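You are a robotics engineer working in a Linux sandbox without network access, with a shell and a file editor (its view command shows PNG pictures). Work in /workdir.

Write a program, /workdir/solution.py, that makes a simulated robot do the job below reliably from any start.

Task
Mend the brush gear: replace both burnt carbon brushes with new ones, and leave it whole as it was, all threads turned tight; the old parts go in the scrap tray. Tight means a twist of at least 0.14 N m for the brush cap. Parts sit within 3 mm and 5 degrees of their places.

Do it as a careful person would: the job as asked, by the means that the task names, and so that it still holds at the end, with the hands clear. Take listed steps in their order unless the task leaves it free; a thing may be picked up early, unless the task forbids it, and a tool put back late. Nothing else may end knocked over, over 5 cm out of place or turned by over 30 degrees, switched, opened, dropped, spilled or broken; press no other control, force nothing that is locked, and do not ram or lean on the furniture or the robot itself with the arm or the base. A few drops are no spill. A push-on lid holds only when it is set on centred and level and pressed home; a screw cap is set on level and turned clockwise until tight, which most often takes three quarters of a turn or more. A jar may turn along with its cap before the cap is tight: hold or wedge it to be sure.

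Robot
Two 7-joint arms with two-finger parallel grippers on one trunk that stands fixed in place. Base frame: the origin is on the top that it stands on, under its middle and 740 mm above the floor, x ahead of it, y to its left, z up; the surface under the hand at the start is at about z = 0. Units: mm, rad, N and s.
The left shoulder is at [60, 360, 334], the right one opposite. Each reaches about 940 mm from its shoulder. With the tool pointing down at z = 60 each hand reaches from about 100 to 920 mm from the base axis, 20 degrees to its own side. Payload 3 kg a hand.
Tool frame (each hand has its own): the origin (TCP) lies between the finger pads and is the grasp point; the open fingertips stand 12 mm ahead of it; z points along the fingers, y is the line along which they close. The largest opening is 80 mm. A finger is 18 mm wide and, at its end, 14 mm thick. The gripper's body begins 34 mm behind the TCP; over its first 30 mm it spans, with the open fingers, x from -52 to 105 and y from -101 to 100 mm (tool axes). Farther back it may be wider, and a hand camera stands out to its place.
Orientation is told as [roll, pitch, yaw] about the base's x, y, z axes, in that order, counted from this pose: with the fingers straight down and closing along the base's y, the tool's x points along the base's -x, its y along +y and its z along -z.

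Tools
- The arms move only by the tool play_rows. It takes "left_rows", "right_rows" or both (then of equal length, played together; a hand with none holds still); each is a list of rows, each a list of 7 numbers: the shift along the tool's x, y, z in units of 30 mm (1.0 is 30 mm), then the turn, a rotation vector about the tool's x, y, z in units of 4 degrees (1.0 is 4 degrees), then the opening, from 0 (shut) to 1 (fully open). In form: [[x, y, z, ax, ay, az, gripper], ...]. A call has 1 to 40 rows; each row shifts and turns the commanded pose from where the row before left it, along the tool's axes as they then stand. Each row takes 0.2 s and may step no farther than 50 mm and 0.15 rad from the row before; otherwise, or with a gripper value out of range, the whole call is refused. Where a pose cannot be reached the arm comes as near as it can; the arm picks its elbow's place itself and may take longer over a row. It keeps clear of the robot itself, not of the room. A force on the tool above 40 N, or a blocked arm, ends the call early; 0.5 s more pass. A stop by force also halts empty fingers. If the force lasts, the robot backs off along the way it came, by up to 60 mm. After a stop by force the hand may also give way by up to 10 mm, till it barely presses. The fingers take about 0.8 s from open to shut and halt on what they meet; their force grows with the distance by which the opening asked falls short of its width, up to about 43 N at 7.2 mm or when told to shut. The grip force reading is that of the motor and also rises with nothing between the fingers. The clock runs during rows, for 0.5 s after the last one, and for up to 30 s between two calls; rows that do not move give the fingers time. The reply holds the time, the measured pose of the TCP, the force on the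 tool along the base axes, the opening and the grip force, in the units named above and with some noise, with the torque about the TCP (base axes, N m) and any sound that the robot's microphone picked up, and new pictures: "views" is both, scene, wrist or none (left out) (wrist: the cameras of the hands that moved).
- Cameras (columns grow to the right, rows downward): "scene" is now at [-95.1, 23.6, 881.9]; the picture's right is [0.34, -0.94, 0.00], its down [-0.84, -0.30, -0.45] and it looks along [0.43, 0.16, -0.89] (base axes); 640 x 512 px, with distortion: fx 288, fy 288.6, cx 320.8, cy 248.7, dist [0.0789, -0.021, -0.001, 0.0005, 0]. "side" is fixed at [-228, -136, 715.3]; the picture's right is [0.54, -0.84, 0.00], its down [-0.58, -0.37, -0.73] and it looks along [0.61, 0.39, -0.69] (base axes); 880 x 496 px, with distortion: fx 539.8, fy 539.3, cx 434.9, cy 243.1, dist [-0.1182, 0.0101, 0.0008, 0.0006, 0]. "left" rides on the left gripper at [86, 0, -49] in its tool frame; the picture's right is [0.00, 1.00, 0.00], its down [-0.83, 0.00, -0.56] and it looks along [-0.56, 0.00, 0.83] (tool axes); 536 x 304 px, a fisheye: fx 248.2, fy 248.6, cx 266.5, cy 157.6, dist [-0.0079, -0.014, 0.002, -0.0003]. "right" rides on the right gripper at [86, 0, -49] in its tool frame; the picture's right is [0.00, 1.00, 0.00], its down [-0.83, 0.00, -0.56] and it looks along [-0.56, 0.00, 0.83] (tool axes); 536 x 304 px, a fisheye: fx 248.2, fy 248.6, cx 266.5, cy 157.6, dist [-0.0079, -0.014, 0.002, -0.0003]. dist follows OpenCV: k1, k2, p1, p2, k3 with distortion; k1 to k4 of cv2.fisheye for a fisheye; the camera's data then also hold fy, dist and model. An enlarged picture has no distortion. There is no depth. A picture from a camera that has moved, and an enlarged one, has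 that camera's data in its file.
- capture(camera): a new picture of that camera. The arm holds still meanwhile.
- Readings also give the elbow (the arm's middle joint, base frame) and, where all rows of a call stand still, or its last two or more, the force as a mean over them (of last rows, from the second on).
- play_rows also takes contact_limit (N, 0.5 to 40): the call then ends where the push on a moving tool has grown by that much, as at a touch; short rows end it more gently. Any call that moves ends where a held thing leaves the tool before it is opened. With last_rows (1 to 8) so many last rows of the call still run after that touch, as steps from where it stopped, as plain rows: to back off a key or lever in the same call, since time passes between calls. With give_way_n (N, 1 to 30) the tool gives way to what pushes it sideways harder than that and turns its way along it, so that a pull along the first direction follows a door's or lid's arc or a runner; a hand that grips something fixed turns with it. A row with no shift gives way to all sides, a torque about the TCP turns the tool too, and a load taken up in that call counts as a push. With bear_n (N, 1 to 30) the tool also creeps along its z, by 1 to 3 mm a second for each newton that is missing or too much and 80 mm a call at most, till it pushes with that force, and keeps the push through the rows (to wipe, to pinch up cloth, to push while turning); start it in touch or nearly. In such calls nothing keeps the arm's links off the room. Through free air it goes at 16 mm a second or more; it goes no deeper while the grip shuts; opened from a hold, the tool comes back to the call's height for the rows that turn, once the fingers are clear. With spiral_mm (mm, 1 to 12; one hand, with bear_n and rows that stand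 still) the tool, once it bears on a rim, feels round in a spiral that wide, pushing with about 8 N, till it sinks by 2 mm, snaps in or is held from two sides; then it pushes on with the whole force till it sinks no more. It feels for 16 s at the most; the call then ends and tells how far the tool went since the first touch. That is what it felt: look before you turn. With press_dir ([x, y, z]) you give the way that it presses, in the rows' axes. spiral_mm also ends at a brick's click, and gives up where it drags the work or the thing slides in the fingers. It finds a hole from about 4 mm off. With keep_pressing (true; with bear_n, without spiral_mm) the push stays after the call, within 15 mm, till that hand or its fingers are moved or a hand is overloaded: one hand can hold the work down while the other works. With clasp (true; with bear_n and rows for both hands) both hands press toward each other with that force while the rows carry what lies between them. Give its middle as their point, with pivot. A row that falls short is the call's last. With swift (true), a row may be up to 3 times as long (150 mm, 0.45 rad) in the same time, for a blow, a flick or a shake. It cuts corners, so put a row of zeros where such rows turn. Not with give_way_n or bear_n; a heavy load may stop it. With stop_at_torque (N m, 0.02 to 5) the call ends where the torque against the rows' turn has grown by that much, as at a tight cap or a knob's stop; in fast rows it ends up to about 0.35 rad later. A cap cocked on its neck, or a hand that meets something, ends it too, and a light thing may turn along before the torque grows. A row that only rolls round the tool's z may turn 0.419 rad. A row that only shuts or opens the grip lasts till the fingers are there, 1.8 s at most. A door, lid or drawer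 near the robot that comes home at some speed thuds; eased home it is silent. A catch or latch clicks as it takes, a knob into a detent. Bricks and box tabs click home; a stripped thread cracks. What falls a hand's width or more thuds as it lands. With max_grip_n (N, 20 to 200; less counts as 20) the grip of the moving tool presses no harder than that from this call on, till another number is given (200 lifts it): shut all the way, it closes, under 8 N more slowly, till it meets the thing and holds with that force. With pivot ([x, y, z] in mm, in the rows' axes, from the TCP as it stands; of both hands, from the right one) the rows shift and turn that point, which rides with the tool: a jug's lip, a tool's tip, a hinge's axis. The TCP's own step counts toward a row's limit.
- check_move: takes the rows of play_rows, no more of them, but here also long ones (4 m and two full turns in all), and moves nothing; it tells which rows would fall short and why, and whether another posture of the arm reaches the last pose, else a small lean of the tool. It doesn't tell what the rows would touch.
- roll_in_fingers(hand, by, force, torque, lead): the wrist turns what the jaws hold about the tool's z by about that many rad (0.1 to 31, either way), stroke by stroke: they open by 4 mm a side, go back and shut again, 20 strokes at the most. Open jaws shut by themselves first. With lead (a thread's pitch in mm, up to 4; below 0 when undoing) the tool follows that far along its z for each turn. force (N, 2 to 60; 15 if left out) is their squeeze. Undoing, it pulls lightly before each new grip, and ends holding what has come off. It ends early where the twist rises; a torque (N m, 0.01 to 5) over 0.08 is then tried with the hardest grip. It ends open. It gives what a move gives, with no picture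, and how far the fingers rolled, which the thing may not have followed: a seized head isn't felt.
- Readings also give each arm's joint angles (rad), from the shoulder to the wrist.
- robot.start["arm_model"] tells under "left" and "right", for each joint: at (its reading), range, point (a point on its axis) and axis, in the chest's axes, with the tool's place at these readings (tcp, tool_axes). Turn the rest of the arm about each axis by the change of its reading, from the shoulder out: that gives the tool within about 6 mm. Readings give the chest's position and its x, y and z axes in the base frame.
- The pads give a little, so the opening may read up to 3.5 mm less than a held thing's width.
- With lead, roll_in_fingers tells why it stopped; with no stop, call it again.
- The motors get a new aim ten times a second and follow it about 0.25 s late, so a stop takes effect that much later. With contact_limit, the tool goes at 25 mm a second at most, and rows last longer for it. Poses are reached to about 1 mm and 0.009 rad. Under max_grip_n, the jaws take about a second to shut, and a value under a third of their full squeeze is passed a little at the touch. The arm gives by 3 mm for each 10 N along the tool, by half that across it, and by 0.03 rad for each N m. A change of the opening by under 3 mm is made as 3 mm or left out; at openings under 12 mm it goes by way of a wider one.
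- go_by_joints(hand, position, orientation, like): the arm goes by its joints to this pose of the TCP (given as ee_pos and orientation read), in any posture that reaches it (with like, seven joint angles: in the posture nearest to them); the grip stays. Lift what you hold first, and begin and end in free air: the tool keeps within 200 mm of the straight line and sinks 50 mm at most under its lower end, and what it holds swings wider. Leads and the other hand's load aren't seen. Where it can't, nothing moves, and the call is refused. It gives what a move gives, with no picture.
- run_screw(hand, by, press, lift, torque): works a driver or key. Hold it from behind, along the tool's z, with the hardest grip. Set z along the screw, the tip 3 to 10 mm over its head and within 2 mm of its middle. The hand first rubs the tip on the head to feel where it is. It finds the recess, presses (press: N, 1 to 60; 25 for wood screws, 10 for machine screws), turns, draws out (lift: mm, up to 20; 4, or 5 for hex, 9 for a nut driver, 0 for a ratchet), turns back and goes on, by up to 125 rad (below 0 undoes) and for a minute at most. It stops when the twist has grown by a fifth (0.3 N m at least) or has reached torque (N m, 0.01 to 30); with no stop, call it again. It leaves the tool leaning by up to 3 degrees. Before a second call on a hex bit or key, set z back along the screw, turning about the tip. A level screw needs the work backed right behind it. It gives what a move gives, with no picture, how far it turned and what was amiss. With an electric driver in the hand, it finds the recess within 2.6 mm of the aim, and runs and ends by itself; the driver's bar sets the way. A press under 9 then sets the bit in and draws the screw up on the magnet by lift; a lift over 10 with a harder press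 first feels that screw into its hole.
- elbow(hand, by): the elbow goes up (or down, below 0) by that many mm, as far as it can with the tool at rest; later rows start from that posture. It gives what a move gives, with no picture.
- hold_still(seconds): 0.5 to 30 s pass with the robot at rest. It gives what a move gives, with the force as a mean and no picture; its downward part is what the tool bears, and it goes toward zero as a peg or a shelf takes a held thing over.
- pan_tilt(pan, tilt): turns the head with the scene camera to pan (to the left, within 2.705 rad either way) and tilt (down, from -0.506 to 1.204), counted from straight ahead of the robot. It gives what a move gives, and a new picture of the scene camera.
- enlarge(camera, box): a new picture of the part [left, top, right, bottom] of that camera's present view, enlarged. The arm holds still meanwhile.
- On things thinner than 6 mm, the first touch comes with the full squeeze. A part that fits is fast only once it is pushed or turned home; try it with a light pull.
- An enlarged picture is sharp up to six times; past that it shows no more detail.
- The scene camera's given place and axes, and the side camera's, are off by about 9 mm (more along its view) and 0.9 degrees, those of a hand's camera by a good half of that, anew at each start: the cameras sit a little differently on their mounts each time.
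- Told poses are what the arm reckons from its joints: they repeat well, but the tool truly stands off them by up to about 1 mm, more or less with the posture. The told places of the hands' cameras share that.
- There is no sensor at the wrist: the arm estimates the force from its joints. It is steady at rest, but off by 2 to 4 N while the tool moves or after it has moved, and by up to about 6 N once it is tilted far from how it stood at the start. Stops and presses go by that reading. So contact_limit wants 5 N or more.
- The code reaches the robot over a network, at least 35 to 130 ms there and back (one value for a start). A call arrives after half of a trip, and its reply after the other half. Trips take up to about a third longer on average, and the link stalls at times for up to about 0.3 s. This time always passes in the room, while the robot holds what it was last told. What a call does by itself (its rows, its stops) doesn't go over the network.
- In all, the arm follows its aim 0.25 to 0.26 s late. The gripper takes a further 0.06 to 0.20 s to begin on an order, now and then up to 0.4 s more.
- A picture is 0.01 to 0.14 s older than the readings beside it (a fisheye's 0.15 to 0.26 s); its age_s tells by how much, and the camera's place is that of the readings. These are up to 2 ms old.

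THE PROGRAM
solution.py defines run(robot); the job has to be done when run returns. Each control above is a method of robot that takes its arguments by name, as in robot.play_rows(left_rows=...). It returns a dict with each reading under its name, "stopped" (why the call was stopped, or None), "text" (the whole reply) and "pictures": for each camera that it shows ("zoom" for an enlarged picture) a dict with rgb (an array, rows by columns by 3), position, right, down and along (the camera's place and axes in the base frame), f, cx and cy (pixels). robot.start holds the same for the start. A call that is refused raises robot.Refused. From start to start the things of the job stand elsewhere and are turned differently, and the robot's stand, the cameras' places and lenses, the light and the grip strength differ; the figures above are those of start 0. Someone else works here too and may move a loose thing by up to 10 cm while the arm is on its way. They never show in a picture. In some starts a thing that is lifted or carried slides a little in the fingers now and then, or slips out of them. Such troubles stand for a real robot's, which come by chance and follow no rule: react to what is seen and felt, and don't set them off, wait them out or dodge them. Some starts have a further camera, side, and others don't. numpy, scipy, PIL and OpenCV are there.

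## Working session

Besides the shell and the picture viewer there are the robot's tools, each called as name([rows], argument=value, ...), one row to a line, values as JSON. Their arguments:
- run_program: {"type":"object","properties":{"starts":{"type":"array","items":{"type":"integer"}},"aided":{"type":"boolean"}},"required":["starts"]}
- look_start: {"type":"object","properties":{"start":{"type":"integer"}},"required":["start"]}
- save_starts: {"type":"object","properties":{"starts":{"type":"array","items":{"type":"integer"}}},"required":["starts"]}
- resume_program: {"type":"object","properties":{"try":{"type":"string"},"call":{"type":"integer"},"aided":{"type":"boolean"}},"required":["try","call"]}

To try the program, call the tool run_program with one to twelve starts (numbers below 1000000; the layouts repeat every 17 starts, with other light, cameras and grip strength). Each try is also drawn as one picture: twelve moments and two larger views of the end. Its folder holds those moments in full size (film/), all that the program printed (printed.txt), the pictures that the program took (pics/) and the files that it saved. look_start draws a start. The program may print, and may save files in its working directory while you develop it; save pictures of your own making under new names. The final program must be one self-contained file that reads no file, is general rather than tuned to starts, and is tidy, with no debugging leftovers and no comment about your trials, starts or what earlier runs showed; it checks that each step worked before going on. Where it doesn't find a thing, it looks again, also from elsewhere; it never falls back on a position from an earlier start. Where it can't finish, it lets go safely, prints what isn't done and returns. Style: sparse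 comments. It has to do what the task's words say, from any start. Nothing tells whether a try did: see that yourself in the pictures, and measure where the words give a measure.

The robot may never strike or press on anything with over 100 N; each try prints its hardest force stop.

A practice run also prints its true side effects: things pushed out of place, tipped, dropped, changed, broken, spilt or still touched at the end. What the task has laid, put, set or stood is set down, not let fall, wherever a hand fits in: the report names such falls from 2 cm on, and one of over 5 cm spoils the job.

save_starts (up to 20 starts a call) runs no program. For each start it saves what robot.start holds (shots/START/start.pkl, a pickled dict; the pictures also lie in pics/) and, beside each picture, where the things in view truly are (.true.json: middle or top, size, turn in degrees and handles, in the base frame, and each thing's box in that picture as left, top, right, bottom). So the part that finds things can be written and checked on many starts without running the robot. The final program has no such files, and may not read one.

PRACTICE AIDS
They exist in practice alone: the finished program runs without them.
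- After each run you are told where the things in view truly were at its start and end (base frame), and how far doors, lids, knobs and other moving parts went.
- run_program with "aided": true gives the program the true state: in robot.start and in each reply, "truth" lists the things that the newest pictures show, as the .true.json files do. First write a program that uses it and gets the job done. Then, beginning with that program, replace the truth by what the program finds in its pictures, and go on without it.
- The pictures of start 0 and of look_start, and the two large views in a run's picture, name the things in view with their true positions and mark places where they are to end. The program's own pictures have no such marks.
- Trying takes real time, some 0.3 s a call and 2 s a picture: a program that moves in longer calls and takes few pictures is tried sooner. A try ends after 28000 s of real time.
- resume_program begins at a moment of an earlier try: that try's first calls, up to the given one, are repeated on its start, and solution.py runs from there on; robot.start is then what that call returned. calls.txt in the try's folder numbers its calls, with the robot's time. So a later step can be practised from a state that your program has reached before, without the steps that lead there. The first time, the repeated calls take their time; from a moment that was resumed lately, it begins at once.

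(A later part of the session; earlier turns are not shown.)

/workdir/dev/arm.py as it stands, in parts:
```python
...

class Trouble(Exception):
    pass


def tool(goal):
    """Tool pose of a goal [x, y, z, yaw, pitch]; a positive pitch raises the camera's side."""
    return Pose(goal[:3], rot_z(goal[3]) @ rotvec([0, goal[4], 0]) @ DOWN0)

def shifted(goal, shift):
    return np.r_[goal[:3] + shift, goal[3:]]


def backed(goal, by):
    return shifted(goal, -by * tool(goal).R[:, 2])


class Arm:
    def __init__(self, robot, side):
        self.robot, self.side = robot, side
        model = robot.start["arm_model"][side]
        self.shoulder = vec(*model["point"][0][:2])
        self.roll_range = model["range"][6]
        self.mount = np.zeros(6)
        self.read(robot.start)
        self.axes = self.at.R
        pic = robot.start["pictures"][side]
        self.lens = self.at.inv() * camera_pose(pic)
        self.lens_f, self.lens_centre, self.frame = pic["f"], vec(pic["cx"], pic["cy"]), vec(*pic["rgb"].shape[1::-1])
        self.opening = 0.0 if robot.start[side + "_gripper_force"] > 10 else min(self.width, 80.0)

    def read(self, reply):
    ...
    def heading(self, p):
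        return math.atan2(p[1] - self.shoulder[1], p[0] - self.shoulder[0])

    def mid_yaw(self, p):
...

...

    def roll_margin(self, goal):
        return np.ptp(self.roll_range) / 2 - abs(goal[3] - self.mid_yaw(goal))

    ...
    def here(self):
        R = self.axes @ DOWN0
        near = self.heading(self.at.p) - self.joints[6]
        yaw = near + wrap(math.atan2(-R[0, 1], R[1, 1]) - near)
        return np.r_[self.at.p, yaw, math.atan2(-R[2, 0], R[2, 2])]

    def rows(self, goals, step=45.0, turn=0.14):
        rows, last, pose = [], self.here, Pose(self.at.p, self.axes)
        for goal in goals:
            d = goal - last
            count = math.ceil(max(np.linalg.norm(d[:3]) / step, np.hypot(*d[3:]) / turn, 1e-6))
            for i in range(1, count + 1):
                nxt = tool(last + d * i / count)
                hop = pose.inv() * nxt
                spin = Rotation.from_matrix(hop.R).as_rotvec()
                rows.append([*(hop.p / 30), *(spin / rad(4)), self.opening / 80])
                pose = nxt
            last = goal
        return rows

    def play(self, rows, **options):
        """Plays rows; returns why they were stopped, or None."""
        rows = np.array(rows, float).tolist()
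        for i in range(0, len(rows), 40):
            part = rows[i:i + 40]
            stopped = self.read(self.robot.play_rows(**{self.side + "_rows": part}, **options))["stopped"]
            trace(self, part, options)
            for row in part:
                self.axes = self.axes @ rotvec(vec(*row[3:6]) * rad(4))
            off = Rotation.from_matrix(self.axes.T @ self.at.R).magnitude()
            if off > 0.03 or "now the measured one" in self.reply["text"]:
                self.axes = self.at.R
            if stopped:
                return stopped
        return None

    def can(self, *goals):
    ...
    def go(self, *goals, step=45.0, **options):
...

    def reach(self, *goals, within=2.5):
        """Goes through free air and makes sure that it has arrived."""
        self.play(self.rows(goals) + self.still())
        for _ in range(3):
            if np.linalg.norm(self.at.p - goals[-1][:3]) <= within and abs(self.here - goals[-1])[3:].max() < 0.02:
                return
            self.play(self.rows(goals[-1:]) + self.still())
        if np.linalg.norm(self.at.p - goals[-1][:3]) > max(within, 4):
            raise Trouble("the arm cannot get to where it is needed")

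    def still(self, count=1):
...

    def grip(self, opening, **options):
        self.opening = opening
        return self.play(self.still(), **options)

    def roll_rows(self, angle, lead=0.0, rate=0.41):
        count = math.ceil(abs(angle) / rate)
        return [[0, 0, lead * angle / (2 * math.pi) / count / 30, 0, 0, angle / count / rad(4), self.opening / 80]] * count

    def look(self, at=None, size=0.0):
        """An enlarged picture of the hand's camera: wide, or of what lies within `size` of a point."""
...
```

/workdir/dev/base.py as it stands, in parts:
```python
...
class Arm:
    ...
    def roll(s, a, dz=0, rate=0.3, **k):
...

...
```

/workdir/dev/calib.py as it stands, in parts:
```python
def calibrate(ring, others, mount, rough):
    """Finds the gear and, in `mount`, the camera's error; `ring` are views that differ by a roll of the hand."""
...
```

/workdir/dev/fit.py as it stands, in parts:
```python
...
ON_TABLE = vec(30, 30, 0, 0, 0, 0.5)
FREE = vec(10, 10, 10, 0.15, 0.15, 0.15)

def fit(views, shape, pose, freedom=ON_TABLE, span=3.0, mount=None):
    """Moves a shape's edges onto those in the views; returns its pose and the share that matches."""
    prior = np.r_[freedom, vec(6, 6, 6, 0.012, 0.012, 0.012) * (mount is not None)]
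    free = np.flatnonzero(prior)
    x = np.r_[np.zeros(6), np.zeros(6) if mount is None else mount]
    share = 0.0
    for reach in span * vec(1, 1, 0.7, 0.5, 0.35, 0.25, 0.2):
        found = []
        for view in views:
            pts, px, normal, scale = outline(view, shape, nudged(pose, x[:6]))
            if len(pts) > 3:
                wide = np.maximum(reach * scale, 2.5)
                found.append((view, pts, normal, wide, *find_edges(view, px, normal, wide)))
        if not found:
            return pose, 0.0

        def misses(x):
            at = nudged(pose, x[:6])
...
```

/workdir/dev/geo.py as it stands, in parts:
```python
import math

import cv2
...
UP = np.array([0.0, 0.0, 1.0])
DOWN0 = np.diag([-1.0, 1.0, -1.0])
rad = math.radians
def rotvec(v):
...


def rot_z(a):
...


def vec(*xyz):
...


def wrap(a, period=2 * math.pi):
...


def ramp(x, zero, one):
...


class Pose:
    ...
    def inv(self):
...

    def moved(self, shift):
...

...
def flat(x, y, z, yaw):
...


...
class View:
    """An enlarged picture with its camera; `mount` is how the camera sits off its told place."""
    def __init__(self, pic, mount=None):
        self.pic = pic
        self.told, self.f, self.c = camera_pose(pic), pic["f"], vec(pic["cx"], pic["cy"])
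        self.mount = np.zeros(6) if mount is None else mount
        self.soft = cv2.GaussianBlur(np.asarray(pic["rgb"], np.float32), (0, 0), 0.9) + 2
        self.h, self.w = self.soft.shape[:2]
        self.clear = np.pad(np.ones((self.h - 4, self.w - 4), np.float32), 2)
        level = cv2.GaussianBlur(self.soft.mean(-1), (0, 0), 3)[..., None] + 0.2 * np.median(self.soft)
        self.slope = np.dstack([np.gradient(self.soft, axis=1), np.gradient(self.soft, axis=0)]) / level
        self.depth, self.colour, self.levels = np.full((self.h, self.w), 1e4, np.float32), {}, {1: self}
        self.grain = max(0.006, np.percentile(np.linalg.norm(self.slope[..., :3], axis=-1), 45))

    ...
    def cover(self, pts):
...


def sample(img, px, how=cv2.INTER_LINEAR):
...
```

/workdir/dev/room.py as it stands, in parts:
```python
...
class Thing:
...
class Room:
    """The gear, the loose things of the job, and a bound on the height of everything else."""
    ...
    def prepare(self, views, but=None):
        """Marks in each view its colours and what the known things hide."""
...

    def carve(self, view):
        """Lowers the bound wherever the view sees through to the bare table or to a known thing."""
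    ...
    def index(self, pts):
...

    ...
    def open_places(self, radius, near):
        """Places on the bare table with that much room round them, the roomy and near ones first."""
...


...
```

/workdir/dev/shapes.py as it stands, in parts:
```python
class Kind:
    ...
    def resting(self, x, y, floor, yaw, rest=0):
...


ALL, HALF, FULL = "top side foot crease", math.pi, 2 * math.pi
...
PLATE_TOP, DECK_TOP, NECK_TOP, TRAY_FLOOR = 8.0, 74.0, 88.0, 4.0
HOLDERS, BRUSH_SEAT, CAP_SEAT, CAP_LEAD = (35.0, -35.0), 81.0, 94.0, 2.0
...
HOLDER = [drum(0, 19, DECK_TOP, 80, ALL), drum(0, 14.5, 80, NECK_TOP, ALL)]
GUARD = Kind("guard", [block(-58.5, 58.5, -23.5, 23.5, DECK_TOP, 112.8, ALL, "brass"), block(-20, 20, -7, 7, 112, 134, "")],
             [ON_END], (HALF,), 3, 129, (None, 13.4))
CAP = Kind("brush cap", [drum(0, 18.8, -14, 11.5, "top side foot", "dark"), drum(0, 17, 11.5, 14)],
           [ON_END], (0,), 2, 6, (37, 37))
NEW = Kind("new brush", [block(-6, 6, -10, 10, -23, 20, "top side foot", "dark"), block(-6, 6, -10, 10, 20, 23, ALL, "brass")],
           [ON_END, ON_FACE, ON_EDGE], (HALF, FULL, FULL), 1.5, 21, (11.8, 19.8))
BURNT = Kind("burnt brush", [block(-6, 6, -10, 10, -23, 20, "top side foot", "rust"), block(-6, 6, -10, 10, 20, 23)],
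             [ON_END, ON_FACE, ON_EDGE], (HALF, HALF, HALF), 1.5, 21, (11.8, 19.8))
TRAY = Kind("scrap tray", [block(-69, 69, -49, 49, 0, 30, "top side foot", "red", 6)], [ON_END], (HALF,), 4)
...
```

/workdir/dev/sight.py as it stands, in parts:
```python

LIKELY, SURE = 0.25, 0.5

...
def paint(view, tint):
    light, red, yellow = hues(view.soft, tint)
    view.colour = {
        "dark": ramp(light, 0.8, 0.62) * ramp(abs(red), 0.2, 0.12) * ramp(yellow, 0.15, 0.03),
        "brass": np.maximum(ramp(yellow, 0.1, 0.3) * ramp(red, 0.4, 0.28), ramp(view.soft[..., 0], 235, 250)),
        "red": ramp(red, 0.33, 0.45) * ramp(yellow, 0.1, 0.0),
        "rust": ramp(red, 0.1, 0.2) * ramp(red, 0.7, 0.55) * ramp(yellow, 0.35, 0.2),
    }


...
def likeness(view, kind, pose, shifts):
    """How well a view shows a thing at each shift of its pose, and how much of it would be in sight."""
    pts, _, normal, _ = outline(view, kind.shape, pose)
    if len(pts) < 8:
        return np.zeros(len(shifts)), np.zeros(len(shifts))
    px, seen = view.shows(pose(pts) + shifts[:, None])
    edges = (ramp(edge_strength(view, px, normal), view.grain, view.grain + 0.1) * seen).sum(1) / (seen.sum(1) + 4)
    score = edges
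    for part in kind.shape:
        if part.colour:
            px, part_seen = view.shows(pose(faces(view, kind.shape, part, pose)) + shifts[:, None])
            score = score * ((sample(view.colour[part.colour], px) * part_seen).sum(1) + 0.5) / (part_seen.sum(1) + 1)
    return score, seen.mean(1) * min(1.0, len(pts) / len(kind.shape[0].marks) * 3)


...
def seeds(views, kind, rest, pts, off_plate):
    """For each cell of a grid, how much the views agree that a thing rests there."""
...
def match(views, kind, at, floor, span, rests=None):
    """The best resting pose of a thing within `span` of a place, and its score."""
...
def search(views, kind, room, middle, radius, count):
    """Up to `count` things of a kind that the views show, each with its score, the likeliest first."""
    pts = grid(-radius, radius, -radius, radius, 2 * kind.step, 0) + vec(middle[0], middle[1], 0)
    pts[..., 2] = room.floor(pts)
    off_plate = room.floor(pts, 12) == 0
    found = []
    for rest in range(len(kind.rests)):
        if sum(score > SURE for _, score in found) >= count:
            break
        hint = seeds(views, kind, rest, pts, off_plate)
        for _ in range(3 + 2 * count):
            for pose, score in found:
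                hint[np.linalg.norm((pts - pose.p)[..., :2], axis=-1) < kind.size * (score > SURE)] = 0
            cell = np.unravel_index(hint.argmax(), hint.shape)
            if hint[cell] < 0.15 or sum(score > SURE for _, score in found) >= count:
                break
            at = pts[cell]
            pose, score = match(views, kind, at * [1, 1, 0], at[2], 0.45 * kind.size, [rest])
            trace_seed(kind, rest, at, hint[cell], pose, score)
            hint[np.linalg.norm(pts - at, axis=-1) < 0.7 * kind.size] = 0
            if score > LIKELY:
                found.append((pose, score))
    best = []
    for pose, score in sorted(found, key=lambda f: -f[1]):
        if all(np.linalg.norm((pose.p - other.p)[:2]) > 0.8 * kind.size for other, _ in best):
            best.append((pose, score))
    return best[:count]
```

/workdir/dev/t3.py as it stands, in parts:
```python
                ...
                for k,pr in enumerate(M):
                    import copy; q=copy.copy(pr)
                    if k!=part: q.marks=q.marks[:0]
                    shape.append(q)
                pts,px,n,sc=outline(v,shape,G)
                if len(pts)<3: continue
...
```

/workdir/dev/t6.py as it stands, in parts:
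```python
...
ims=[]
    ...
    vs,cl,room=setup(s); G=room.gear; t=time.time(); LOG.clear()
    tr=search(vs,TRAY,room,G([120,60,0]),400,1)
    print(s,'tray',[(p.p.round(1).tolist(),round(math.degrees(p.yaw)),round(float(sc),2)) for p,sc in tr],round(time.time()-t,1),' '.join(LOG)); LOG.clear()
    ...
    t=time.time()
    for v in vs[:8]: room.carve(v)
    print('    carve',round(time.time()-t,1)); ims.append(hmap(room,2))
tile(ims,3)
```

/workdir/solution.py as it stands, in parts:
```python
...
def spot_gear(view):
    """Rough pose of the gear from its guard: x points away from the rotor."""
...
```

View /workdir/tmp/m.png

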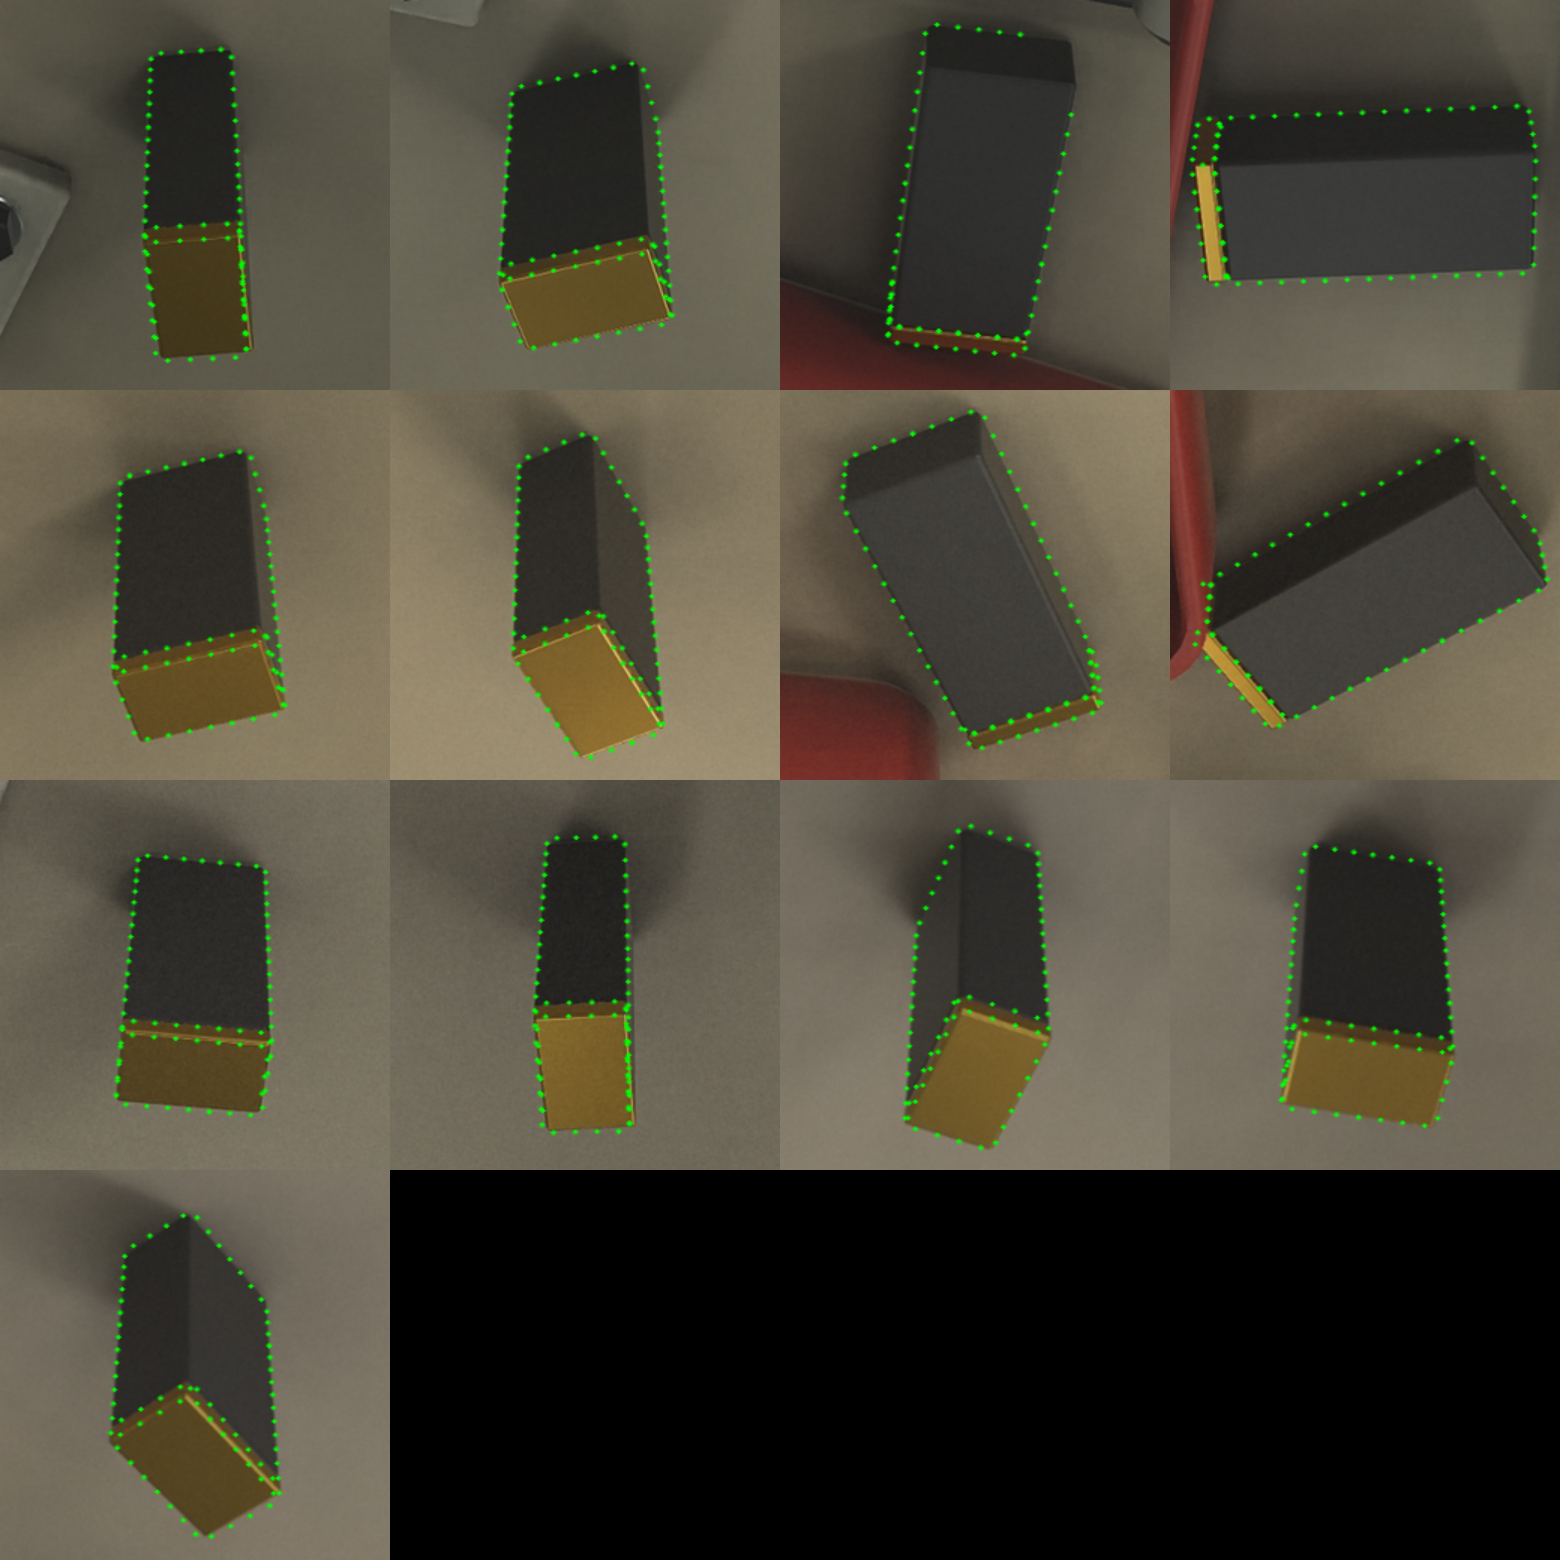

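```bash
cd /workdir; python - <<'E'
s=open('/workdir/dev/shapes.py').read()
s=s.replace("-23, 20, ","-23, 20.6, ").replace("10, 20, 23","10, 20.6, 23")
open('/workdir/dev/shapes.py','w').write(s)
s=open('/workdir/dev/sight.py').read()
s=s.replace("ramp(yellow, 0.1, 0.3) * ramp(red, 0.4, 0.28)","ramp(yellow, 0.1, 0.3)")
s=s.replace('''            score = score * ((sample(view.colour[part.colour], px) * part_seen).sum(1) + 0.5) / (part_seen.sum(1) + 1)
''','''            share = ((sample(view.colour[part.colour], px) * part_seen).sum(1) + 0.5) / (part_seen.sum(1) + 1)
            mere_stripe = part is not kind.shape[0] and pose.R[2, 2] < 0.5
            score = score * (0.5 + 0.5 * share if mere_stripe else share)
''')
s=s.replace('''        hint = seeds(views, kind, rest, pts, off_plate)
''','''        hint = seeds(views, kind, rest, pts, off_plate) * possible
''').replace('''    found = []
    for rest in range(len(kind.rests)):
        if sum''','''    possible = room.bound[tuple(np.moveaxis(room.index(pts), -1, 0))] < 120
    for other in room.things:
        if other.kind is kind and other.pose is not None:
            possible &= np.linalg.norm((pts - other.pose.p)[..., :2], axis=-1) > kind.size
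    found = []
    for rest in range(len(kind.rests)):
        if sum''').replace("LIKELY, SURE = 0.25, 0.5","LIKELY, SURE = 0.22, 0.5")
open('/workdir/dev/sight.py','w').write(s)
s=open('/workdir/dev/t6.py').read()
s=s.replace("    tr=search","    for v in vs[:8]: room.carve(v)\n    tr=search")
open('/workdir/dev/t6.py','w').write(s)

s=open('/workdir/dev/arm.py').read()
s=s.replace('''class Trouble(Exception):
    pass
''','''class Trouble(Exception):
    """The job cannot go on."""


class Lost(Exception):
    """A thing is not where it should be: gone from its place or from the fingers."""
''')
s=s.replace('''        self.mount = np.zeros(6)
        self.read''','''        self.mount, self.span = np.zeros(6), None
        self.read''')
s=s.replace('''                pose = nxt
            last = goal
        return rows
''','''                pose = nxt
            last = goal
            rows += self.still(pause)
        return rows
''').replace("def rows(self, goals, step=45.0, turn=0.14):","def rows(self, goals, step=45.0, turn=0.14, pause=0):")
s=s.replace('''            d = goal - last
''','''            d = goal - last
            if goal is not goals[-1] and np.abs(d * [1, 1, 1, 50, 50]).max() < 0.5:
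                continue
''')
s=s.replace('''            if stopped:
                return stopped
''','''            if self.span and self.width < self.span - 4:
                self.span = None
                raise Lost
            if stopped:
                return stopped
''')
s=s.replace("        self.play(self.rows(goals) + self.still())\n","        self.play(self.rows(goals, pause=1))\n").replace("self.play(self.rows(goals[-1:]) + self.still())","self.play(self.rows(goals[-1:], pause=1))")
s=s.replace('''    def grip(self, opening, **options):
        self.opening = opening
        return self.play(self.still(), **options)
''','''    def open(self, opening):
        self.span = None
        if abs(opening - self.opening) > 1:
            self.opening = min(opening, 80.0)
            self.play(self.still())

    def shut(self, span, force=200):
        """Grips something that should be `span` wide."""
        self.opening = 0.0
        self.play(self.still(2), max_grip_n=force)
        if abs(self.width - span) > 3:
            raise Lost
        self.span = span

    def slide(self, shift, count, **options):
        """Shifts the commanded pose, whatever the tool's own may be."""
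        return self.play([[*(shift @ self.axes / 30 / count), 0, 0, 0, self.opening / 80]] * count, **options)
''')
s=s.replace('''    def roll_rows(self, angle, lead=0.0, rate=0.41):
        count = math.ceil(abs(angle) / rate)
        return [[0, 0, lead * angle / (2 * math.pi) / count / 30, 0, 0, angle / count / rad(4), self.opening / 80]] * count
''','''    def roll(self, angle, lead=0.0, rate=0.41, **options):
        """Turns the tool about its own axis, clockwise as seen from behind, following a thread's lead."""
        count = math.ceil(abs(angle) / rate)
        row = [0, 0, lead * angle / FULL / count / 30, 0, 0, angle / count / rad(4), self.opening / 80]
        return self.play([row] * count, **options)
''')
s=s.replace('''    def roll_margin(self, goal):''','''    def goal_of(self, pose):
        R = pose.R @ DOWN0
        return self.goal(pose.p, math.atan2(-R[0, 1], R[1, 1]), math.atan2(-R[2, 0], R[2, 2]))

    def roll_margin(self, goal):''')
s=s.replace('''        R = self.axes @ DOWN0
        near = self.heading(self.at.p) - self.joints[6]
        yaw = near + wrap(math.atan2(-R[0, 1], R[1, 1]) - near)
        return np.r_[self.at.p, yaw, math.atan2(-R[2, 0], R[2, 2])]
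''','''        goal = self.goal_of(Pose(self.at.p, self.axes))
        near = self.heading(self.at.p) - self.joints[6]
        goal[3] = near + wrap(goal[3] - near)
        return goal
''')
s=s.replace("        self.opening = 0.0 if robot.start[side + \"_gripper_force\"] > 10 else min(self.width, 80.0)","        self.opening = 80.0")
open('/workdir/dev/arm.py','w').write(s)
E
cat > dev/hand.py <<'E'


CLEAR, SLANT = 14.0, rad(50)
APPROACH = [(40, -200, 340, 90), (0, 0, 340, 0)]
RING = [(0, 0, 230, yaw) for yaw in (-80, 5, 95, 185)]
BEYOND = [(230, 90, 290, 170), (130, 150, 290, 60)]
FURTHER = [(-20, 190, 290, -60), (-120, 60, 290, 100), (330, 150, 290, 20), (200, 260, 290, 0), (-150, -80, 340, 0)]


def upright(pose):
    return pose.R[2, 2] > 0.9


class Handler:
    """Finds, takes, carries and sets down loose things with one hand."""

    def __init__(self, robot):
        self.robot, self.arm = robot, Arm(robot, "right")
        self.room = self.held = self.grip = None

    def route(self, goal, *then):
        """Goals that lead over everything to a goal, from which the arm can go on to `then`; or None."""
        arm, here = self.arm, self.arm.here
        load = None if self.held is None else self.grip(np.vstack([p.skin[:, 0] for p in self.held.kind.shape] + [self.held.kind.corners]))
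        gap = self.room.gauge(max(arm.width, arm.opening), load, margin=6)
        hub = self.room.gear([0, 40, 0])
        for via in ([], [np.r_[here[:3], goal[3:]]], [np.r_[goal[:3], here[3:]]], [np.r_[hub, (here[3] + goal[3]) / 2, 0]]):
            z = max(here[2], goal[2])
            stops = [np.r_[stop[:2], z, stop[3:]] for stop in (here, *via, goal)]
            line = np.vstack([np.linspace(a, b, 2 + int(np.abs((b - a) * [1, 1, 1, 110, 110]).max() / 9))
                              for a, b in zip(stops, stops[1:])])
            rise = max(0, CLEAR - min(map(gap, line)))
            path = [shifted(stop, rise * UP) for stop in stops] + [goal]
            if z + rise < 400 and arm.can(*path, *then):
                return path
        return None

    def travel(self, goal, within=2.5):
        path = self.route(goal)
        if path is None:
            raise Trouble("there is no way to where the hand is needed")
        self.arm.reach(*path, within=within)

    def shots(self, frame, stations):
        """Wide views from those of some stations (x, y, z, yaw in a frame) that the arm can reach."""
        views = []
        for *at, yaw in stations:
            goal = self.arm.goal(frame(at), frame.yaw + rad(yaw))
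            path = self.route(goal) if self.room else [goal] * self.arm.can(goal)
            if path:
                self.arm.reach(*path, within=10)
                views.append(self.arm.look())
        return views

    def look_closely(self, kind, pose):
        """Goes to see whether a thing really rests about there."""
        arm = self.arm
        for turn in (0, 80, -80):
            yaw = arm.heading(pose.p) + rad(turn)
            for back in (40, 110):
                goal = arm.goal(pose.p * [1, 1, 0] + rot_z(yaw) @ [-back, 0, 130 + back / 2], yaw, -rad(back - 40) / 4)
                path = self.route(goal)
                if path:
                    arm.reach(*path)
                    found, score = self.glance(kind, pose, 12)
                    if score > 0.38:
                        return found
                    break
        return None

    def glance(self, kind, pose, span, but=None):
        view, = self.room.prepare([self.arm.look(pose(kind.corners).mean(0), 1.3 * kind.size + span + 15)], but)
        if self.held:
            view.cover((self.arm.at * self.grip)(self.held.kind.corners))
        found, score = match([view], kind, pose.p * [1, 1, 0], pose(kind.corners)[:, 2].min(), span)
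        trace_glance(self, kind, pose, found, score)
        return found, score

    def pick_out(self, views, kind, middle, radius, count):
        """Poses of up to `count` things in some views; doubtful ones are looked at closely."""
        poses = []
        for pose, score in search(self.room.prepare(views), kind, self.room, middle, radius, count):
            if len(poses) < count:
                pose = pose if score > SURE or kind is TRAY and score > 0.35 else self.look_closely(kind, pose)
                if pose is not None and all(np.linalg.norm(pose.p - other.p) > 11 for other in poses):
                    poses.append(pose)
        return poses

    def find(self, thing, near):
        """Looks for a thing that has got away, first round `near` and then everywhere."""
        arm, gear = self.arm, self.room.gear
        thing.pose = None
        if self.held is thing:
            self.held = None
        if self.held is None:
            arm.open(80)
        towards = flat(*near[:2], 0, arm.heading(near))
        rounds = [(towards, [(-50, 0, 250, 0), (-30, -40, 250, 100), (-30, 40, 250, -80)], near, 200),
                  (gear, RING[::3] + BEYOND + APPROACH[::-1], gear([60, 60, 0]), 420), (gear, FURTHER, gear([60, 60, 0]), 480)]
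        views = []
        for frame, stations, middle, radius in rounds:
            views += self.shots(frame, stations)
            for thing.pose in self.pick_out(views, thing.kind, middle, radius, 1):
                trace_pose("found", self, thing.kind, thing.pose)
                return
        raise Trouble(f"a {thing.kind.name} cannot be found")

    def level_grips(self, thing):
        """Grips from above, as (cost, goal, width)."""
        arm, kind, pose = self.arm, thing.kind, thing.pose
        if kind.round:
            ways = [(arm.mid_yaw(pose.p) + rad(turn), kind.widths[0], 0) for turn in range(-120, 121, 30)]
        else:
            ways = [(math.atan2(side[1], side[0]) + turn, width, 0.5 * axis)
                    for axis, (side, width) in enumerate(zip(pose.R.T, kind.widths)) if width and abs(side[2]) < 0.3
                    for turn in (HALF / 2, -HALF / 2)]
        if upright(pose):
            places = [(pose([0, 0, kind.hold]), 0)]
        else:
            floor = pose(kind.corners)[:, 2].min()
            places = [(np.r_[pose([0, 0, along])[:2], max(pose.p[2], floor + 14)], abs(along) / 12) for along in (0, 7, -7, 14, -14)]
        return [(extra + more + abs(pitch) / 8, arm.goal(at + UP * (not upright(pose)) * abs(pitch) / 15, yaw, rad(pitch)), width)
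                for at, more in places for yaw, width, extra in ways for pitch in (0, 15, -15, 30, -30)]

    def slanted_grips(self, thing):
        """The grip that lets the wrist stand a lying thing on its foot."""
        kind, pose = thing.kind, thing.pose
        at = np.r_[pose([0, 0, kind.corners[:, 2].max() - 6])[:2], max(pose.p[2], pose(kind.corners)[:, 2].min() + 16.5)]
        width = kind.widths[int(abs(pose.R[2, 1]) < abs(pose.R[2, 0]))]
        return [(0, self.arm.goal(at, math.atan2(pose.R[1, 2], pose.R[0, 2]), SLANT), width)]

    def plan_grip(self, thing, grips):
        """The handiest of some grips that has room and is in reach, with the way there."""
        arm, gauges, ranked = self.arm, {}, []
        for cost, goal, width in grips(thing):
            for play in (24, 12):
                if width + play not in gauges:
                    gauges[width + play] = self.room.gauge(width + play, but=thing)
                gap = gauges[width + play](goal)
                if gap > 0.5 and arm.roll_margin(goal) > -0.1:
                    cost += (play < 20) + max(0, 8 - gap) / 16 + 2 * max(0, 0.4 - arm.roll_margin(goal))
                    ranked.append((cost + 0.1 * abs(goal[3] - arm.here[3]), goal, width, width + play))
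                    break
        for _, goal, width, opening in sorted(ranked, key=lambda r: r[0])[:24]:
            path = self.route(backed(goal, 48), goal)
            if path:
                return path, goal, width, opening
        return None

    def take(self, thing, grips):
        """Grips a thing on the table after a last look at it; False if none of the grips will do."""
        arm = self.arm
        for _ in range(4):
            plan = self.plan_grip(thing, grips)
            if plan is None:
                return False
            path, goal, width, arm.opening = plan
            arm.reach(*path)
            was, (pose, score) = thing.pose, self.glance(thing.kind, thing.pose, 9, thing)
            if score < 0.3:
                raise Lost
            thing.pose = pose
            if upright(pose) == upright(was):
                near = min((grip[1] for grip in grips(thing)), key=lambda g: np.linalg.norm((g - goal) * [1, 1, 1, 40, 40]))
                if np.linalg.norm((near - goal) * [1, 1, 1, 40, 40]) < 6:
                    arm.reach(backed(near, 36), within=0.6)
                    if arm.go(near, step=12) or np.linalg.norm(arm.at.p - near[:3]) > 3:
                        arm.go(backed(near, 48))
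                        raise Lost
                    self.seize(thing, width)
                    self.lift(12)
                    return True
        raise Lost

    def seize(self, thing, width):
        try:
            self.arm.shut(width)
        except Lost:
            self.let_go(width)
            raise
        grip = self.arm.at.inv() * thing.pose
        # The jaws centre and square what they shut on.
        square = rotvec(np.cross(side := max([*grip.R.T, *-grip.R.T], key=lambda a: a[1]), [0, 1, 0]))
        self.held, self.grip = thing, Pose(grip.p * [1, 0, 1], grip.R if thing.kind.round else square @ grip.R)
        thing.pose = None

    def lift(self, height):
        self.arm.slide(height * UP, math.ceil(height / 6))

    def let_go(self, width, back=36):
        arm = self.arm
        arm.open(width + 18)
        self.held = None
        arm.go(backed(arm.here, back), step=18)

    def feel(self, view):
        """Brings the held thing's pose in the hand up to date from a view of it."""
        own = copy.copy(view)
        own.told, own.depth = self.arm.at.inv() * view.told, np.full_like(view.depth, 1e4)
        kind = self.held.kind
        tries = [fit([own], kind.shape, start, IN_HAND, 3) for start in (self.grip,)]
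        grip, share = max(tries, key=lambda t: t[1])
        trace_grip(self, grip, share)
        if share > 0.4:
            self.grip = grip

    def look_at_load(self):
        kind = self.held.kind
        view = self.arm.look((self.arm.at * self.grip)(kind.corners).mean(0), 1.8 * kind.size)
        self.feel(view)
        return view

    def goal_for(self, pose):
        return self.arm.goal_of(pose * self.grip.inv())

    def set_down(self, pose):
        """Lowers the held thing till it bears at a pose, and lets go of it."""
        arm, thing = self.arm, self.held
        self.travel(shifted(self.goal_for(pose), 18 * UP))
        self.look_at_load()
        goal = self.goal_for(pose)
        arm.reach(shifted(goal, 7 * UP))
        arm.go(shifted(goal, -8 * UP), step=1.5, contact_limit=6)
        thing.pose = pose
        self.let_go(arm.width)

    def park(self, rest=0, suits=lambda pose: True):
        """Sets the held thing down on an open part of the table."""
        arm, kind = self.arm, self.held.kind
        gap = self.room.gauge(arm.width + 18)
        yaws = arm.here[3] + np.radians([0, 45, -45, 90, -90, 135, -135, 180]) - self.goal_for(kind.resting(0, 0, 0, 0, rest))[3]
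        tries = 0
        for at in self.room.open_places(kind.size + 22, self.room.gear([0, 130, 0])):
            for yaw in yaws:
                pose = kind.resting(*at, yaw, rest)
                goal = self.goal_for(pose)
                if tries < 60 and arm.roll_margin(goal) > 0.3 and gap(goal) > 1 and suits(pose):
                    tries += 1
                    if self.route(shifted(goal, 18 * UP), goal):
                        return self.set_down(pose)
        raise Trouble(f"there is no room to set the {kind.name} down")

    def fetch(self, thing, lean=0.0):
        """Takes a thing upright in a hand that leans by `lean` at most, setting it down in between if need be."""
        def erectable(pose):
            _, goal, width = self.slanted_grips(Thing(thing.kind, pose))[0]
            away = math.cos(goal[3] - self.arm.heading(goal))
            return away < 0.3 and self.arm.roll_margin(goal) > 0.4 and gauge(goal) > 1.5

        for _ in range(5):
            standing = upright(thing.pose)
            if not standing and self.take(thing, self.slanted_grips):
                self.park()
            elif not self.take(thing, self.level_grips):
                raise Trouble(f"the hand cannot get at a {thing.kind.name}")
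            elif not upright(self.arm.at * self.grip):
                gauge, up = self.room.gauge(45), (self.arm.at * self.grip).R[2]
                self.grip = thing.kind.restated(self.grip, up)
                self.park(max(range(len(thing.kind.rests)), key=lambda k: abs(thing.kind.rests[k][2] @ up)), erectable)
            elif abs(self.arm.here[4]) > lean + 0.05:
                self.park()
            else:
                return
        raise Trouble(f"a {thing.kind.name} cannot be stood up")

    def insist(self, thing, *actions):
        """Does something with a thing; whenever the thing gets away, finds it and starts over."""
        for action in actions + actions[-1:] * 4:
            near = self.arm.at.p if thing.pose is None else thing.pose.p
            try:
                return action()
            except Lost:
                self.find(thing, self.arm.at.p if thing.pose is None else thing.pose.p)
        raise Trouble(f"a {thing.kind.name} keeps getting away")
E
cat > dev/job.py <<'E'


STROKE, TIGHT, GENTLE_GRIP = rad(270), 0.3, 28


class Job(Handler):
    def __init__(self, robot):
        super().__init__(robot)
        self.guard = self.tray = None
        self.caps, self.burnt, self.new = [], [], []

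    def steps(self):
        yield "finding the parts", self.survey
        yield "taking off the guard", self.take_off_guard
        for verb, step in (("unscrewing cap", self.unscrew), ("scrapping burnt brush", self.scrap),
                           ("fitting new brush", self.fit_brush), ("screwing on cap", self.screw_on)):
            for k in (0, 1):
                yield f"{verb} {k + 1}", functools.partial(step, k)
        yield "putting the guard back", self.put_on_guard

    def park_left_arm(self):
        left = Arm(self.robot, "left")
        left.reach(*[np.r_[left.shoulder + 480 * vec(math.cos(a), math.sin(a)), 480, a, 0] for a in np.radians([30, 70, 110])],
                   within=40)
        a = rad(152)
        try:
            self.robot.go_by_joints(hand="left", position=[*(left.shoulder + 520 * vec(math.cos(a), math.sin(a))), 480],
                                    orientation=[0, 0, a], like=[-a, 0.1, 0, 1.5, 0, 1.4, 0])
        except self.robot.Refused:
            pass

    def spot(self):
        """Rough pose of the gear, from the head's camera."""
        for pan in (None, 0.0, 0.7, -0.5):
            if pan is not None:
                self.robot.pan_tilt(pan=pan, tilt=1.1)
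            gear = spot_gear(View(self.robot.enlarge(camera="scene", box=[120, 60, 520, 420])["pictures"]["zoom"]))
            if gear is not None:
                return gear
        raise Trouble("the brush gear cannot be seen")

    def survey(self):
        arm = self.arm
        self.park_left_arm()
        arm.reach(shifted(arm.here, UP * max(0, 340 - arm.at.p[2])))
        rough = self.spot()
        views = self.shots(rough, APPROACH)
        ring = self.shots(rough, RING)
        views += self.shots(rough, BEYOND)
        gear = calibrate(ring, views, arm.mount, rough)
        if gear is None:
            raise Trouble("the brush gear cannot be made out")
        views += ring
        room = self.room = Room(gear, np.median(np.vstack([v.soft[:380][v.clear[:380] > 0] for v in ring]), 0))
        self.guard = room.add(GUARD, gear)
        self.caps = [room.add(CAP, holder.moved(CAP_SEAT * UP)) for holder in room.holders]
        self.burnt = [room.add(BURNT, holder.moved(BRUSH_SEAT * UP)) for holder in room.holders]
        trace_pose("gear", self, GUARD, gear)
        for view in views:
            room.carve(view)
        for stations in ([], FURTHER):
            more = self.shots(gear, stations)
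            views += more
            for view in more:
                room.carve(view)
            if self.tray is None:
                for pose in self.pick_out(views, TRAY, gear([120, 60, 0]), 400, 1):
                    self.tray = room.add(TRAY, pose)
            self.new += [room.add(NEW, pose) for pose in self.pick_out(views, NEW, gear([80, 80, 0]), 420, 2 - len(self.new))]
            if self.tray and len(self.new) == 2:
                break
        else:
            raise Trouble("the scrap tray and two new brushes cannot all be found")
        for view in views:
            room.carve(view)
        for thing in [self.tray] + self.new:
            trace_pose("seen", self, thing.kind, thing.pose)

    def take_from_gear(self, thing, yaw, width, play):
        arm = self.arm
        goal = arm.goal(thing.pose([0, 0, thing.kind.hold]), yaw)
        arm.opening = width + play
        self.travel(backed(goal, 36), within=0.5)
        if arm.go(goal, step=12):
            raise Trouble(f"something is in the way over the {thing.kind.name}")
        arm.reach(goal, within=0.5)
        self.seize(thing, width)

    def take_off_guard(self):
        def lift_off():
            self.take_from_gear(self.guard, self.room.gear.yaw, GUARD.widths[1], 26)
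            self.lift(48)
            self.park()

        self.insist(self.guard, lift_off, lambda: None)

    def unscrew(self, k):
        arm, cap = self.arm, self.caps[k]

        def twist_off():
            self.take_from_gear(cap, arm.mid_yaw(cap.pose.p) - STROKE / 2, CAP.widths[0], 14)
            for stroke in range(12):
                arm.roll(-STROKE, CAP_LEAD)
                if stroke >= 3:
                    z = arm.at.p[2]
                    arm.slide(4 * UP, 2)
                    if arm.at.p[2] > z + 2.5:
                        self.lift(22)
                        return self.park()
                    arm.slide(-4 * UP, 2)
                arm.open(46)
                arm.roll(STROKE)
                arm.shut(CAP.widths[0])
            raise Trouble("a cap does not come off")

        self.insist(cap, twist_off, lambda: None)

    def scrap(self, k):
        brush = self.burnt[k]

        def pull_out():
            self.take_from_gear(brush, self.room.gear.yaw + HALF / 2, BURNT.widths[0], 18)
            self.lift(42)
            self.stand_in_tray(k)

        def gather():
            self.fetch(brush, rad(30))
            self.stand_in_tray(k)

        self.insist(brush, pull_out, gather)

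    def stand_in_tray(self, k):
        arm, tray = self.arm, self.tray
        for _ in range(4):
            pose = BURNT.resting(*tray.pose([(-28, 28)[k], 0, TRAY_FLOOR]), (arm.at * self.grip).yaw)
            self.travel(shifted(self.goal_for(pose), 95 * UP))
            was, (seen, score) = tray.pose, self.glance(TRAY, tray.pose, 16, tray)
            if score < 0.3:
                self.find(tray, was.p)
            elif np.linalg.norm(seen.p - was.p) > 8:
                tray.pose = seen
            else:
                return self.set_down(pose)
        raise Trouble("the scrap tray does not stay in its place")

    def fit_brush(self, k):
        arm, brush = self.arm, self.new[k]

        def push_in():
            self.fetch(brush, rad(15))
            seats = [self.room.holders[k] * flat(0, 0, BRUSH_SEAT, turn) for turn in (0, HALF)]
            seat = max(seats, key=lambda pose: arm.roll_margin(self.goal_for(pose)))
            self.travel(shifted(self.goal_for(seat), 58 * UP), within=0.5)
            view = arm.look(seat([0, 0, 28]), 52)
            self.feel(view)
            view.cover((arm.at * self.grip)(NEW.corners))
            holder, share = fit([view], HOLDER, self.room.holders[k], vec(3, 3, 0, 0, 0, 0), 2.5)
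            trace_holder(self, k, holder, share)
            if share > 0.4:
                seat = seat.moved(holder.p - self.room.holders[k].p)
            goal = self.goal_for(seat)
            arm.reach(shifted(goal, 33 * UP), within=0.25)
            arm.go(shifted(goal, -2 * UP), step=2, contact_limit=6)
            if arm.at.p[2] > goal[2] + 4:
                arm.play(arm.still(2), bear_n=10, spiral_mm=3, press_dir=(-UP @ arm.axes).tolist())
            if arm.at.p[2] > goal[2] + 4:
                raise Trouble("a new brush does not go into its holder")
            brush.pose = seat
            self.let_go(arm.width)
            self.glance(NEW, seat, 3, brush)

        self.insist(brush, push_in)

    def screw_on(self, k):
        arm, cap = self.arm, self.caps[k]

        def twist_on():
            self.fetch(cap)
            seat = self.room.holders[k].moved(CAP_SEAT * UP)
            start = arm.mid_yaw(seat.p) + STROKE / 2
            seat = Pose(seat.p, rot_z(start - self.goal_for(seat)[3]) @ seat.R)
            self.travel(shifted(self.goal_for(seat), 40 * UP))
            self.look_at_load()
            goal = self.goal_for(seat)
            arm.reach(shifted(goal, 27 * UP), within=0.3)
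            arm.go(shifted(goal, 5 * UP), step=2, contact_limit=5)
            arm.shut(CAP.widths[0], GENTLE_GRIP)
            for stroke in range(10):
                left = arm.at.p[2] - goal[2]
                stopped = arm.roll(STROKE, CAP_LEAD, 0.41 if left > 3 else 0.14, bear_n=5, stop_at_torque=TIGHT)
                arm.open(46)
                if stopped and arm.at.p[2] < goal[2] + 1.5:
                    break
                arm.roll(arm.here[3] - start)
                arm.reach(np.r_[seat.p[:2], arm.at.p[2], start, 0], within=0.5)
                arm.shut(CAP.widths[0])
            else:
                raise Trouble("a cap does not tighten")
            cap.pose = seat
            self.let_go(CAP.widths[0] - 9)

        self.insist(cap, twist_on)

    def put_on_guard(self):
        arm, guard = self.arm, self.guard

        def press_on():
            self.fetch(guard)
            seats = [self.room.gear * flat(0, 0, 0, turn) for turn in (0, HALF)]
            seat = min(seats, key=lambda pose: abs(self.goal_for(pose)[3] - arm.here[3]))
            self.travel(shifted(self.goal_for(seat), 50 * UP))
            self.look_at_load()
            goal = self.goal_for(seat)
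            arm.reach(shifted(goal, 40 * UP), within=0.4)
            arm.go(shifted(goal, 10 * UP), step=5, contact_limit=8)
            arm.play(arm.still(12), bear_n=28)
            guard.pose = seat
            self.let_go(arm.width, 60)

        self.insist(guard, press_on)


def run(robot):
    job = Job(robot)
    for name, step in job.steps():
        trace_step(job, name)
        step()
    job.travel(job.arm.goal(job.room.gear([0, 0, 260]), job.arm.here[3]))
    trace_step(job, "end")
E
cat > dev/dbg.py <<'E'


np.set_printoptions(suppress=True, precision=1, linewidth=200)
VERBOSE = True
LOGF = open('log.txt', 'w')
TRUTH = []


def log(*a):
    print(*a, file=LOGF, flush=True)


def extra(rep):
    t = rep['text'].split('\n')
    return [l for l in t if not l.startswith(('left_', 'right_', 'chest', 'head', 'time', 'stops so far', 'right joints', 'left joints'))]


def trace(arm, rows, options):
    h = arm.here
    log(f"  t{arm.reply['time']:.1f} n{len(rows)} p{arm.at.p} y{math.degrees(h[3]):.1f} p{math.degrees(h[4]):.1f} w{arm.width} f{arm.force} tz{arm.torque[2]}", options or '', *extra(arm.reply))


def pstr(pose):
    return f"{pose.p} yaw{math.degrees(pose.yaw):.1f} z{(pose.R[:, 2] * 100).round()}"


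NAMES = {'guard': 'brush guard', 'new brush': 'new carbon brush', 'burnt brush': 'burnt carbon brush'}


def tstr(job, kind, p):
    ts = [t for t in job.arm.truth if t['name'] == NAMES.get(kind.name, kind.name) and 'centre' in t]
    if not ts: return ''
    t = min(ts, key=lambda t: np.linalg.norm(vec(*t['centre'])[:2] - p[:2]))
    return f"TRUE {t['centre']} yaw{t['yaw']} tilt{t['tilt']}"


def trace_seed(kind, rest, at, m, pose, score):
    log(f'    seed {kind.name} {rest}@{at[0]:.0f},{at[1]:.0f}:{m:.2f}>{score:.2f}')


def trace_glance(job, kind, pose, found, score):
    log('GLANCE', job.arm.pic_no, kind.name, pstr(pose), '->', found and pstr(found), f'{score:.2f}', tstr(job, kind, pose.p))


def trace_pose(what, job, kind, pose):
    log(what.upper(), kind.name, pstr(pose), tstr(job, kind, pose.p), job.arm.mount * [1, 1, 1, 1e3, 1e3, 1e3] if what == 'gear' else '')
    if what == 'found': print('found', kind.name, pstr(pose))


def trace_grip(job, grip, share):
    d = Rotation.from_matrix(grip.R @ job.grip.R.T).as_rotvec(degrees=True)
    log('GRIP', job.arm.pic_no, job.held.kind.name, job.grip.p, '->', grip.p, 'rot', d, f'{share:.2f}', pstr(job.arm.at * grip), tstr(job, job.held.kind, job.arm.at.p))


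def trace_holder(job, k, holder, share):
    log('HOLDER', k, (holder.p - job.room.holders[k].p) @ job.arm.axes, f'{share:.2f}')


def trace_step(job, name):
    log('STEP', name, job.arm.reply['time'], 'call', CALLS[0])
    if name == 'end': print('end', job.arm.reply['time'])


CALLS = [0]


class Counting:
    def __init__(self, robot):
        self._r = robot

    def __getattr__(self, name):
        f = getattr(self._r, name)
        if name in ('start', 'Refused'): return f
        def call(**k):
            CALLS[0] += 1
            r = f(**k)
            if name == 'enlarge':
                Arm.truth = r.get('truth', []); Arm.pic_no = CALLS[0]
            return r
        return call


Arm.truth = []
E
cat > dev/dbg_end.py <<'E'


_run = run


def run(robot):
    try:
        _run(Counting(robot))
    except Exception:
        import traceback
        log(traceback.format_exc()); print(traceback.format_exc()[-500:])
E
python - <<'E'
s=open('/workdir/dev/geo.py').read()
s=s.replace("import math\n","import copy\nimport functools\nimport math\n",1)
open('/workdir/dev/geo.py','w').write(s)
s=open('/workdir/dev/fit.py').read()
s=s.replace("FREE = vec(","IN_HAND = vec(5, 1, 5, 0.005, 0.15, 0.005)\nFREE = vec(")
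open('/workdir/dev/fit.py','w').write(s)
s=open('/workdir/dev/hand.py').read()
s=s.replace("                self.grip = thing.kind.restated(self.grip, up)\n","")
open('/workdir/dev/hand.py','w').write(s)
s=open('/workdir/dev/sight.py').read()
s=s.replace("    return best[:count]\n","    return best[:count + 2]\n").replace('"""Up to `count` things of a kind that the views show, each with its score, the likeliest first."""','"""Where the views may show `count` things of a kind: poses with their scores, the likeliest first."""')
open('/workdir/dev/sight.py','w').write(s)
E
cat > build.sh <<'E'
cd /workdir; cat dev/{geo,fit,shapes,coarse,calib,sight,room,arm,dbg,hand,job,dbg_end}.py > solution.py; python -m pyflakes solution.py 2>/dev/null || python -m py_compile solution.py
E
bash build.sh; python dev/t6.py 46 48
```

```text
46 tray [([486.3, 216.7, 0.0], 35, 0.72)] 1.7 0@485,216:0.89>0.72
    [(([1.0, 2.3, 0.0], 1.0), 0.64), (([-0.1, 1.0, 0.0], ('lying', [0.66, 0.76, 0.0])), 0.45), (([287.5, 270.1, -17.0], ('lying', [-0.94, -0.33, 0.0])), 0.25), (([273.4, 405.0, 0.0], ('lying', [0.99, 0.12, 0.0])), 0.23)] 5.6 0@297,248:0.50>0.64 1@408,158:0.70>0.45 1@426,161:0.44>0.26 1@669,557:0.44>0.23 1@48,-13:0.39>0.17 1@597,518:0.39>0.25 1@54,5:0.37>0.18 1@45,23:0.34>0.14 2@414,152:0.54>0.23 2@402,167:0.44>0.26 2@396,146:0.42>0.27 2@597,512:0.41>0.18 2@537,182:0.37>0.19 2@576,512:0.37>0.22 2@657,434:0.37>0.15
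    carve 1.3
48 tray [([494.7, 241.4, 0.0], 52, 0.73)] 1.8 0@499,239:0.91>0.73
    [(([-0.6, 0.8, 0.0], -2.5), 0.77), (([-1.8, 1.2, 0.0], ('lying', [0.14, 0.99, 0.0])), 0.63)] 1.8 0@163,130:0.47>0.77 0@295,106:0.37>0.22 0@247,58:0.35>0.15 1@400,199:0.72>0.63
    carve 1.4
```

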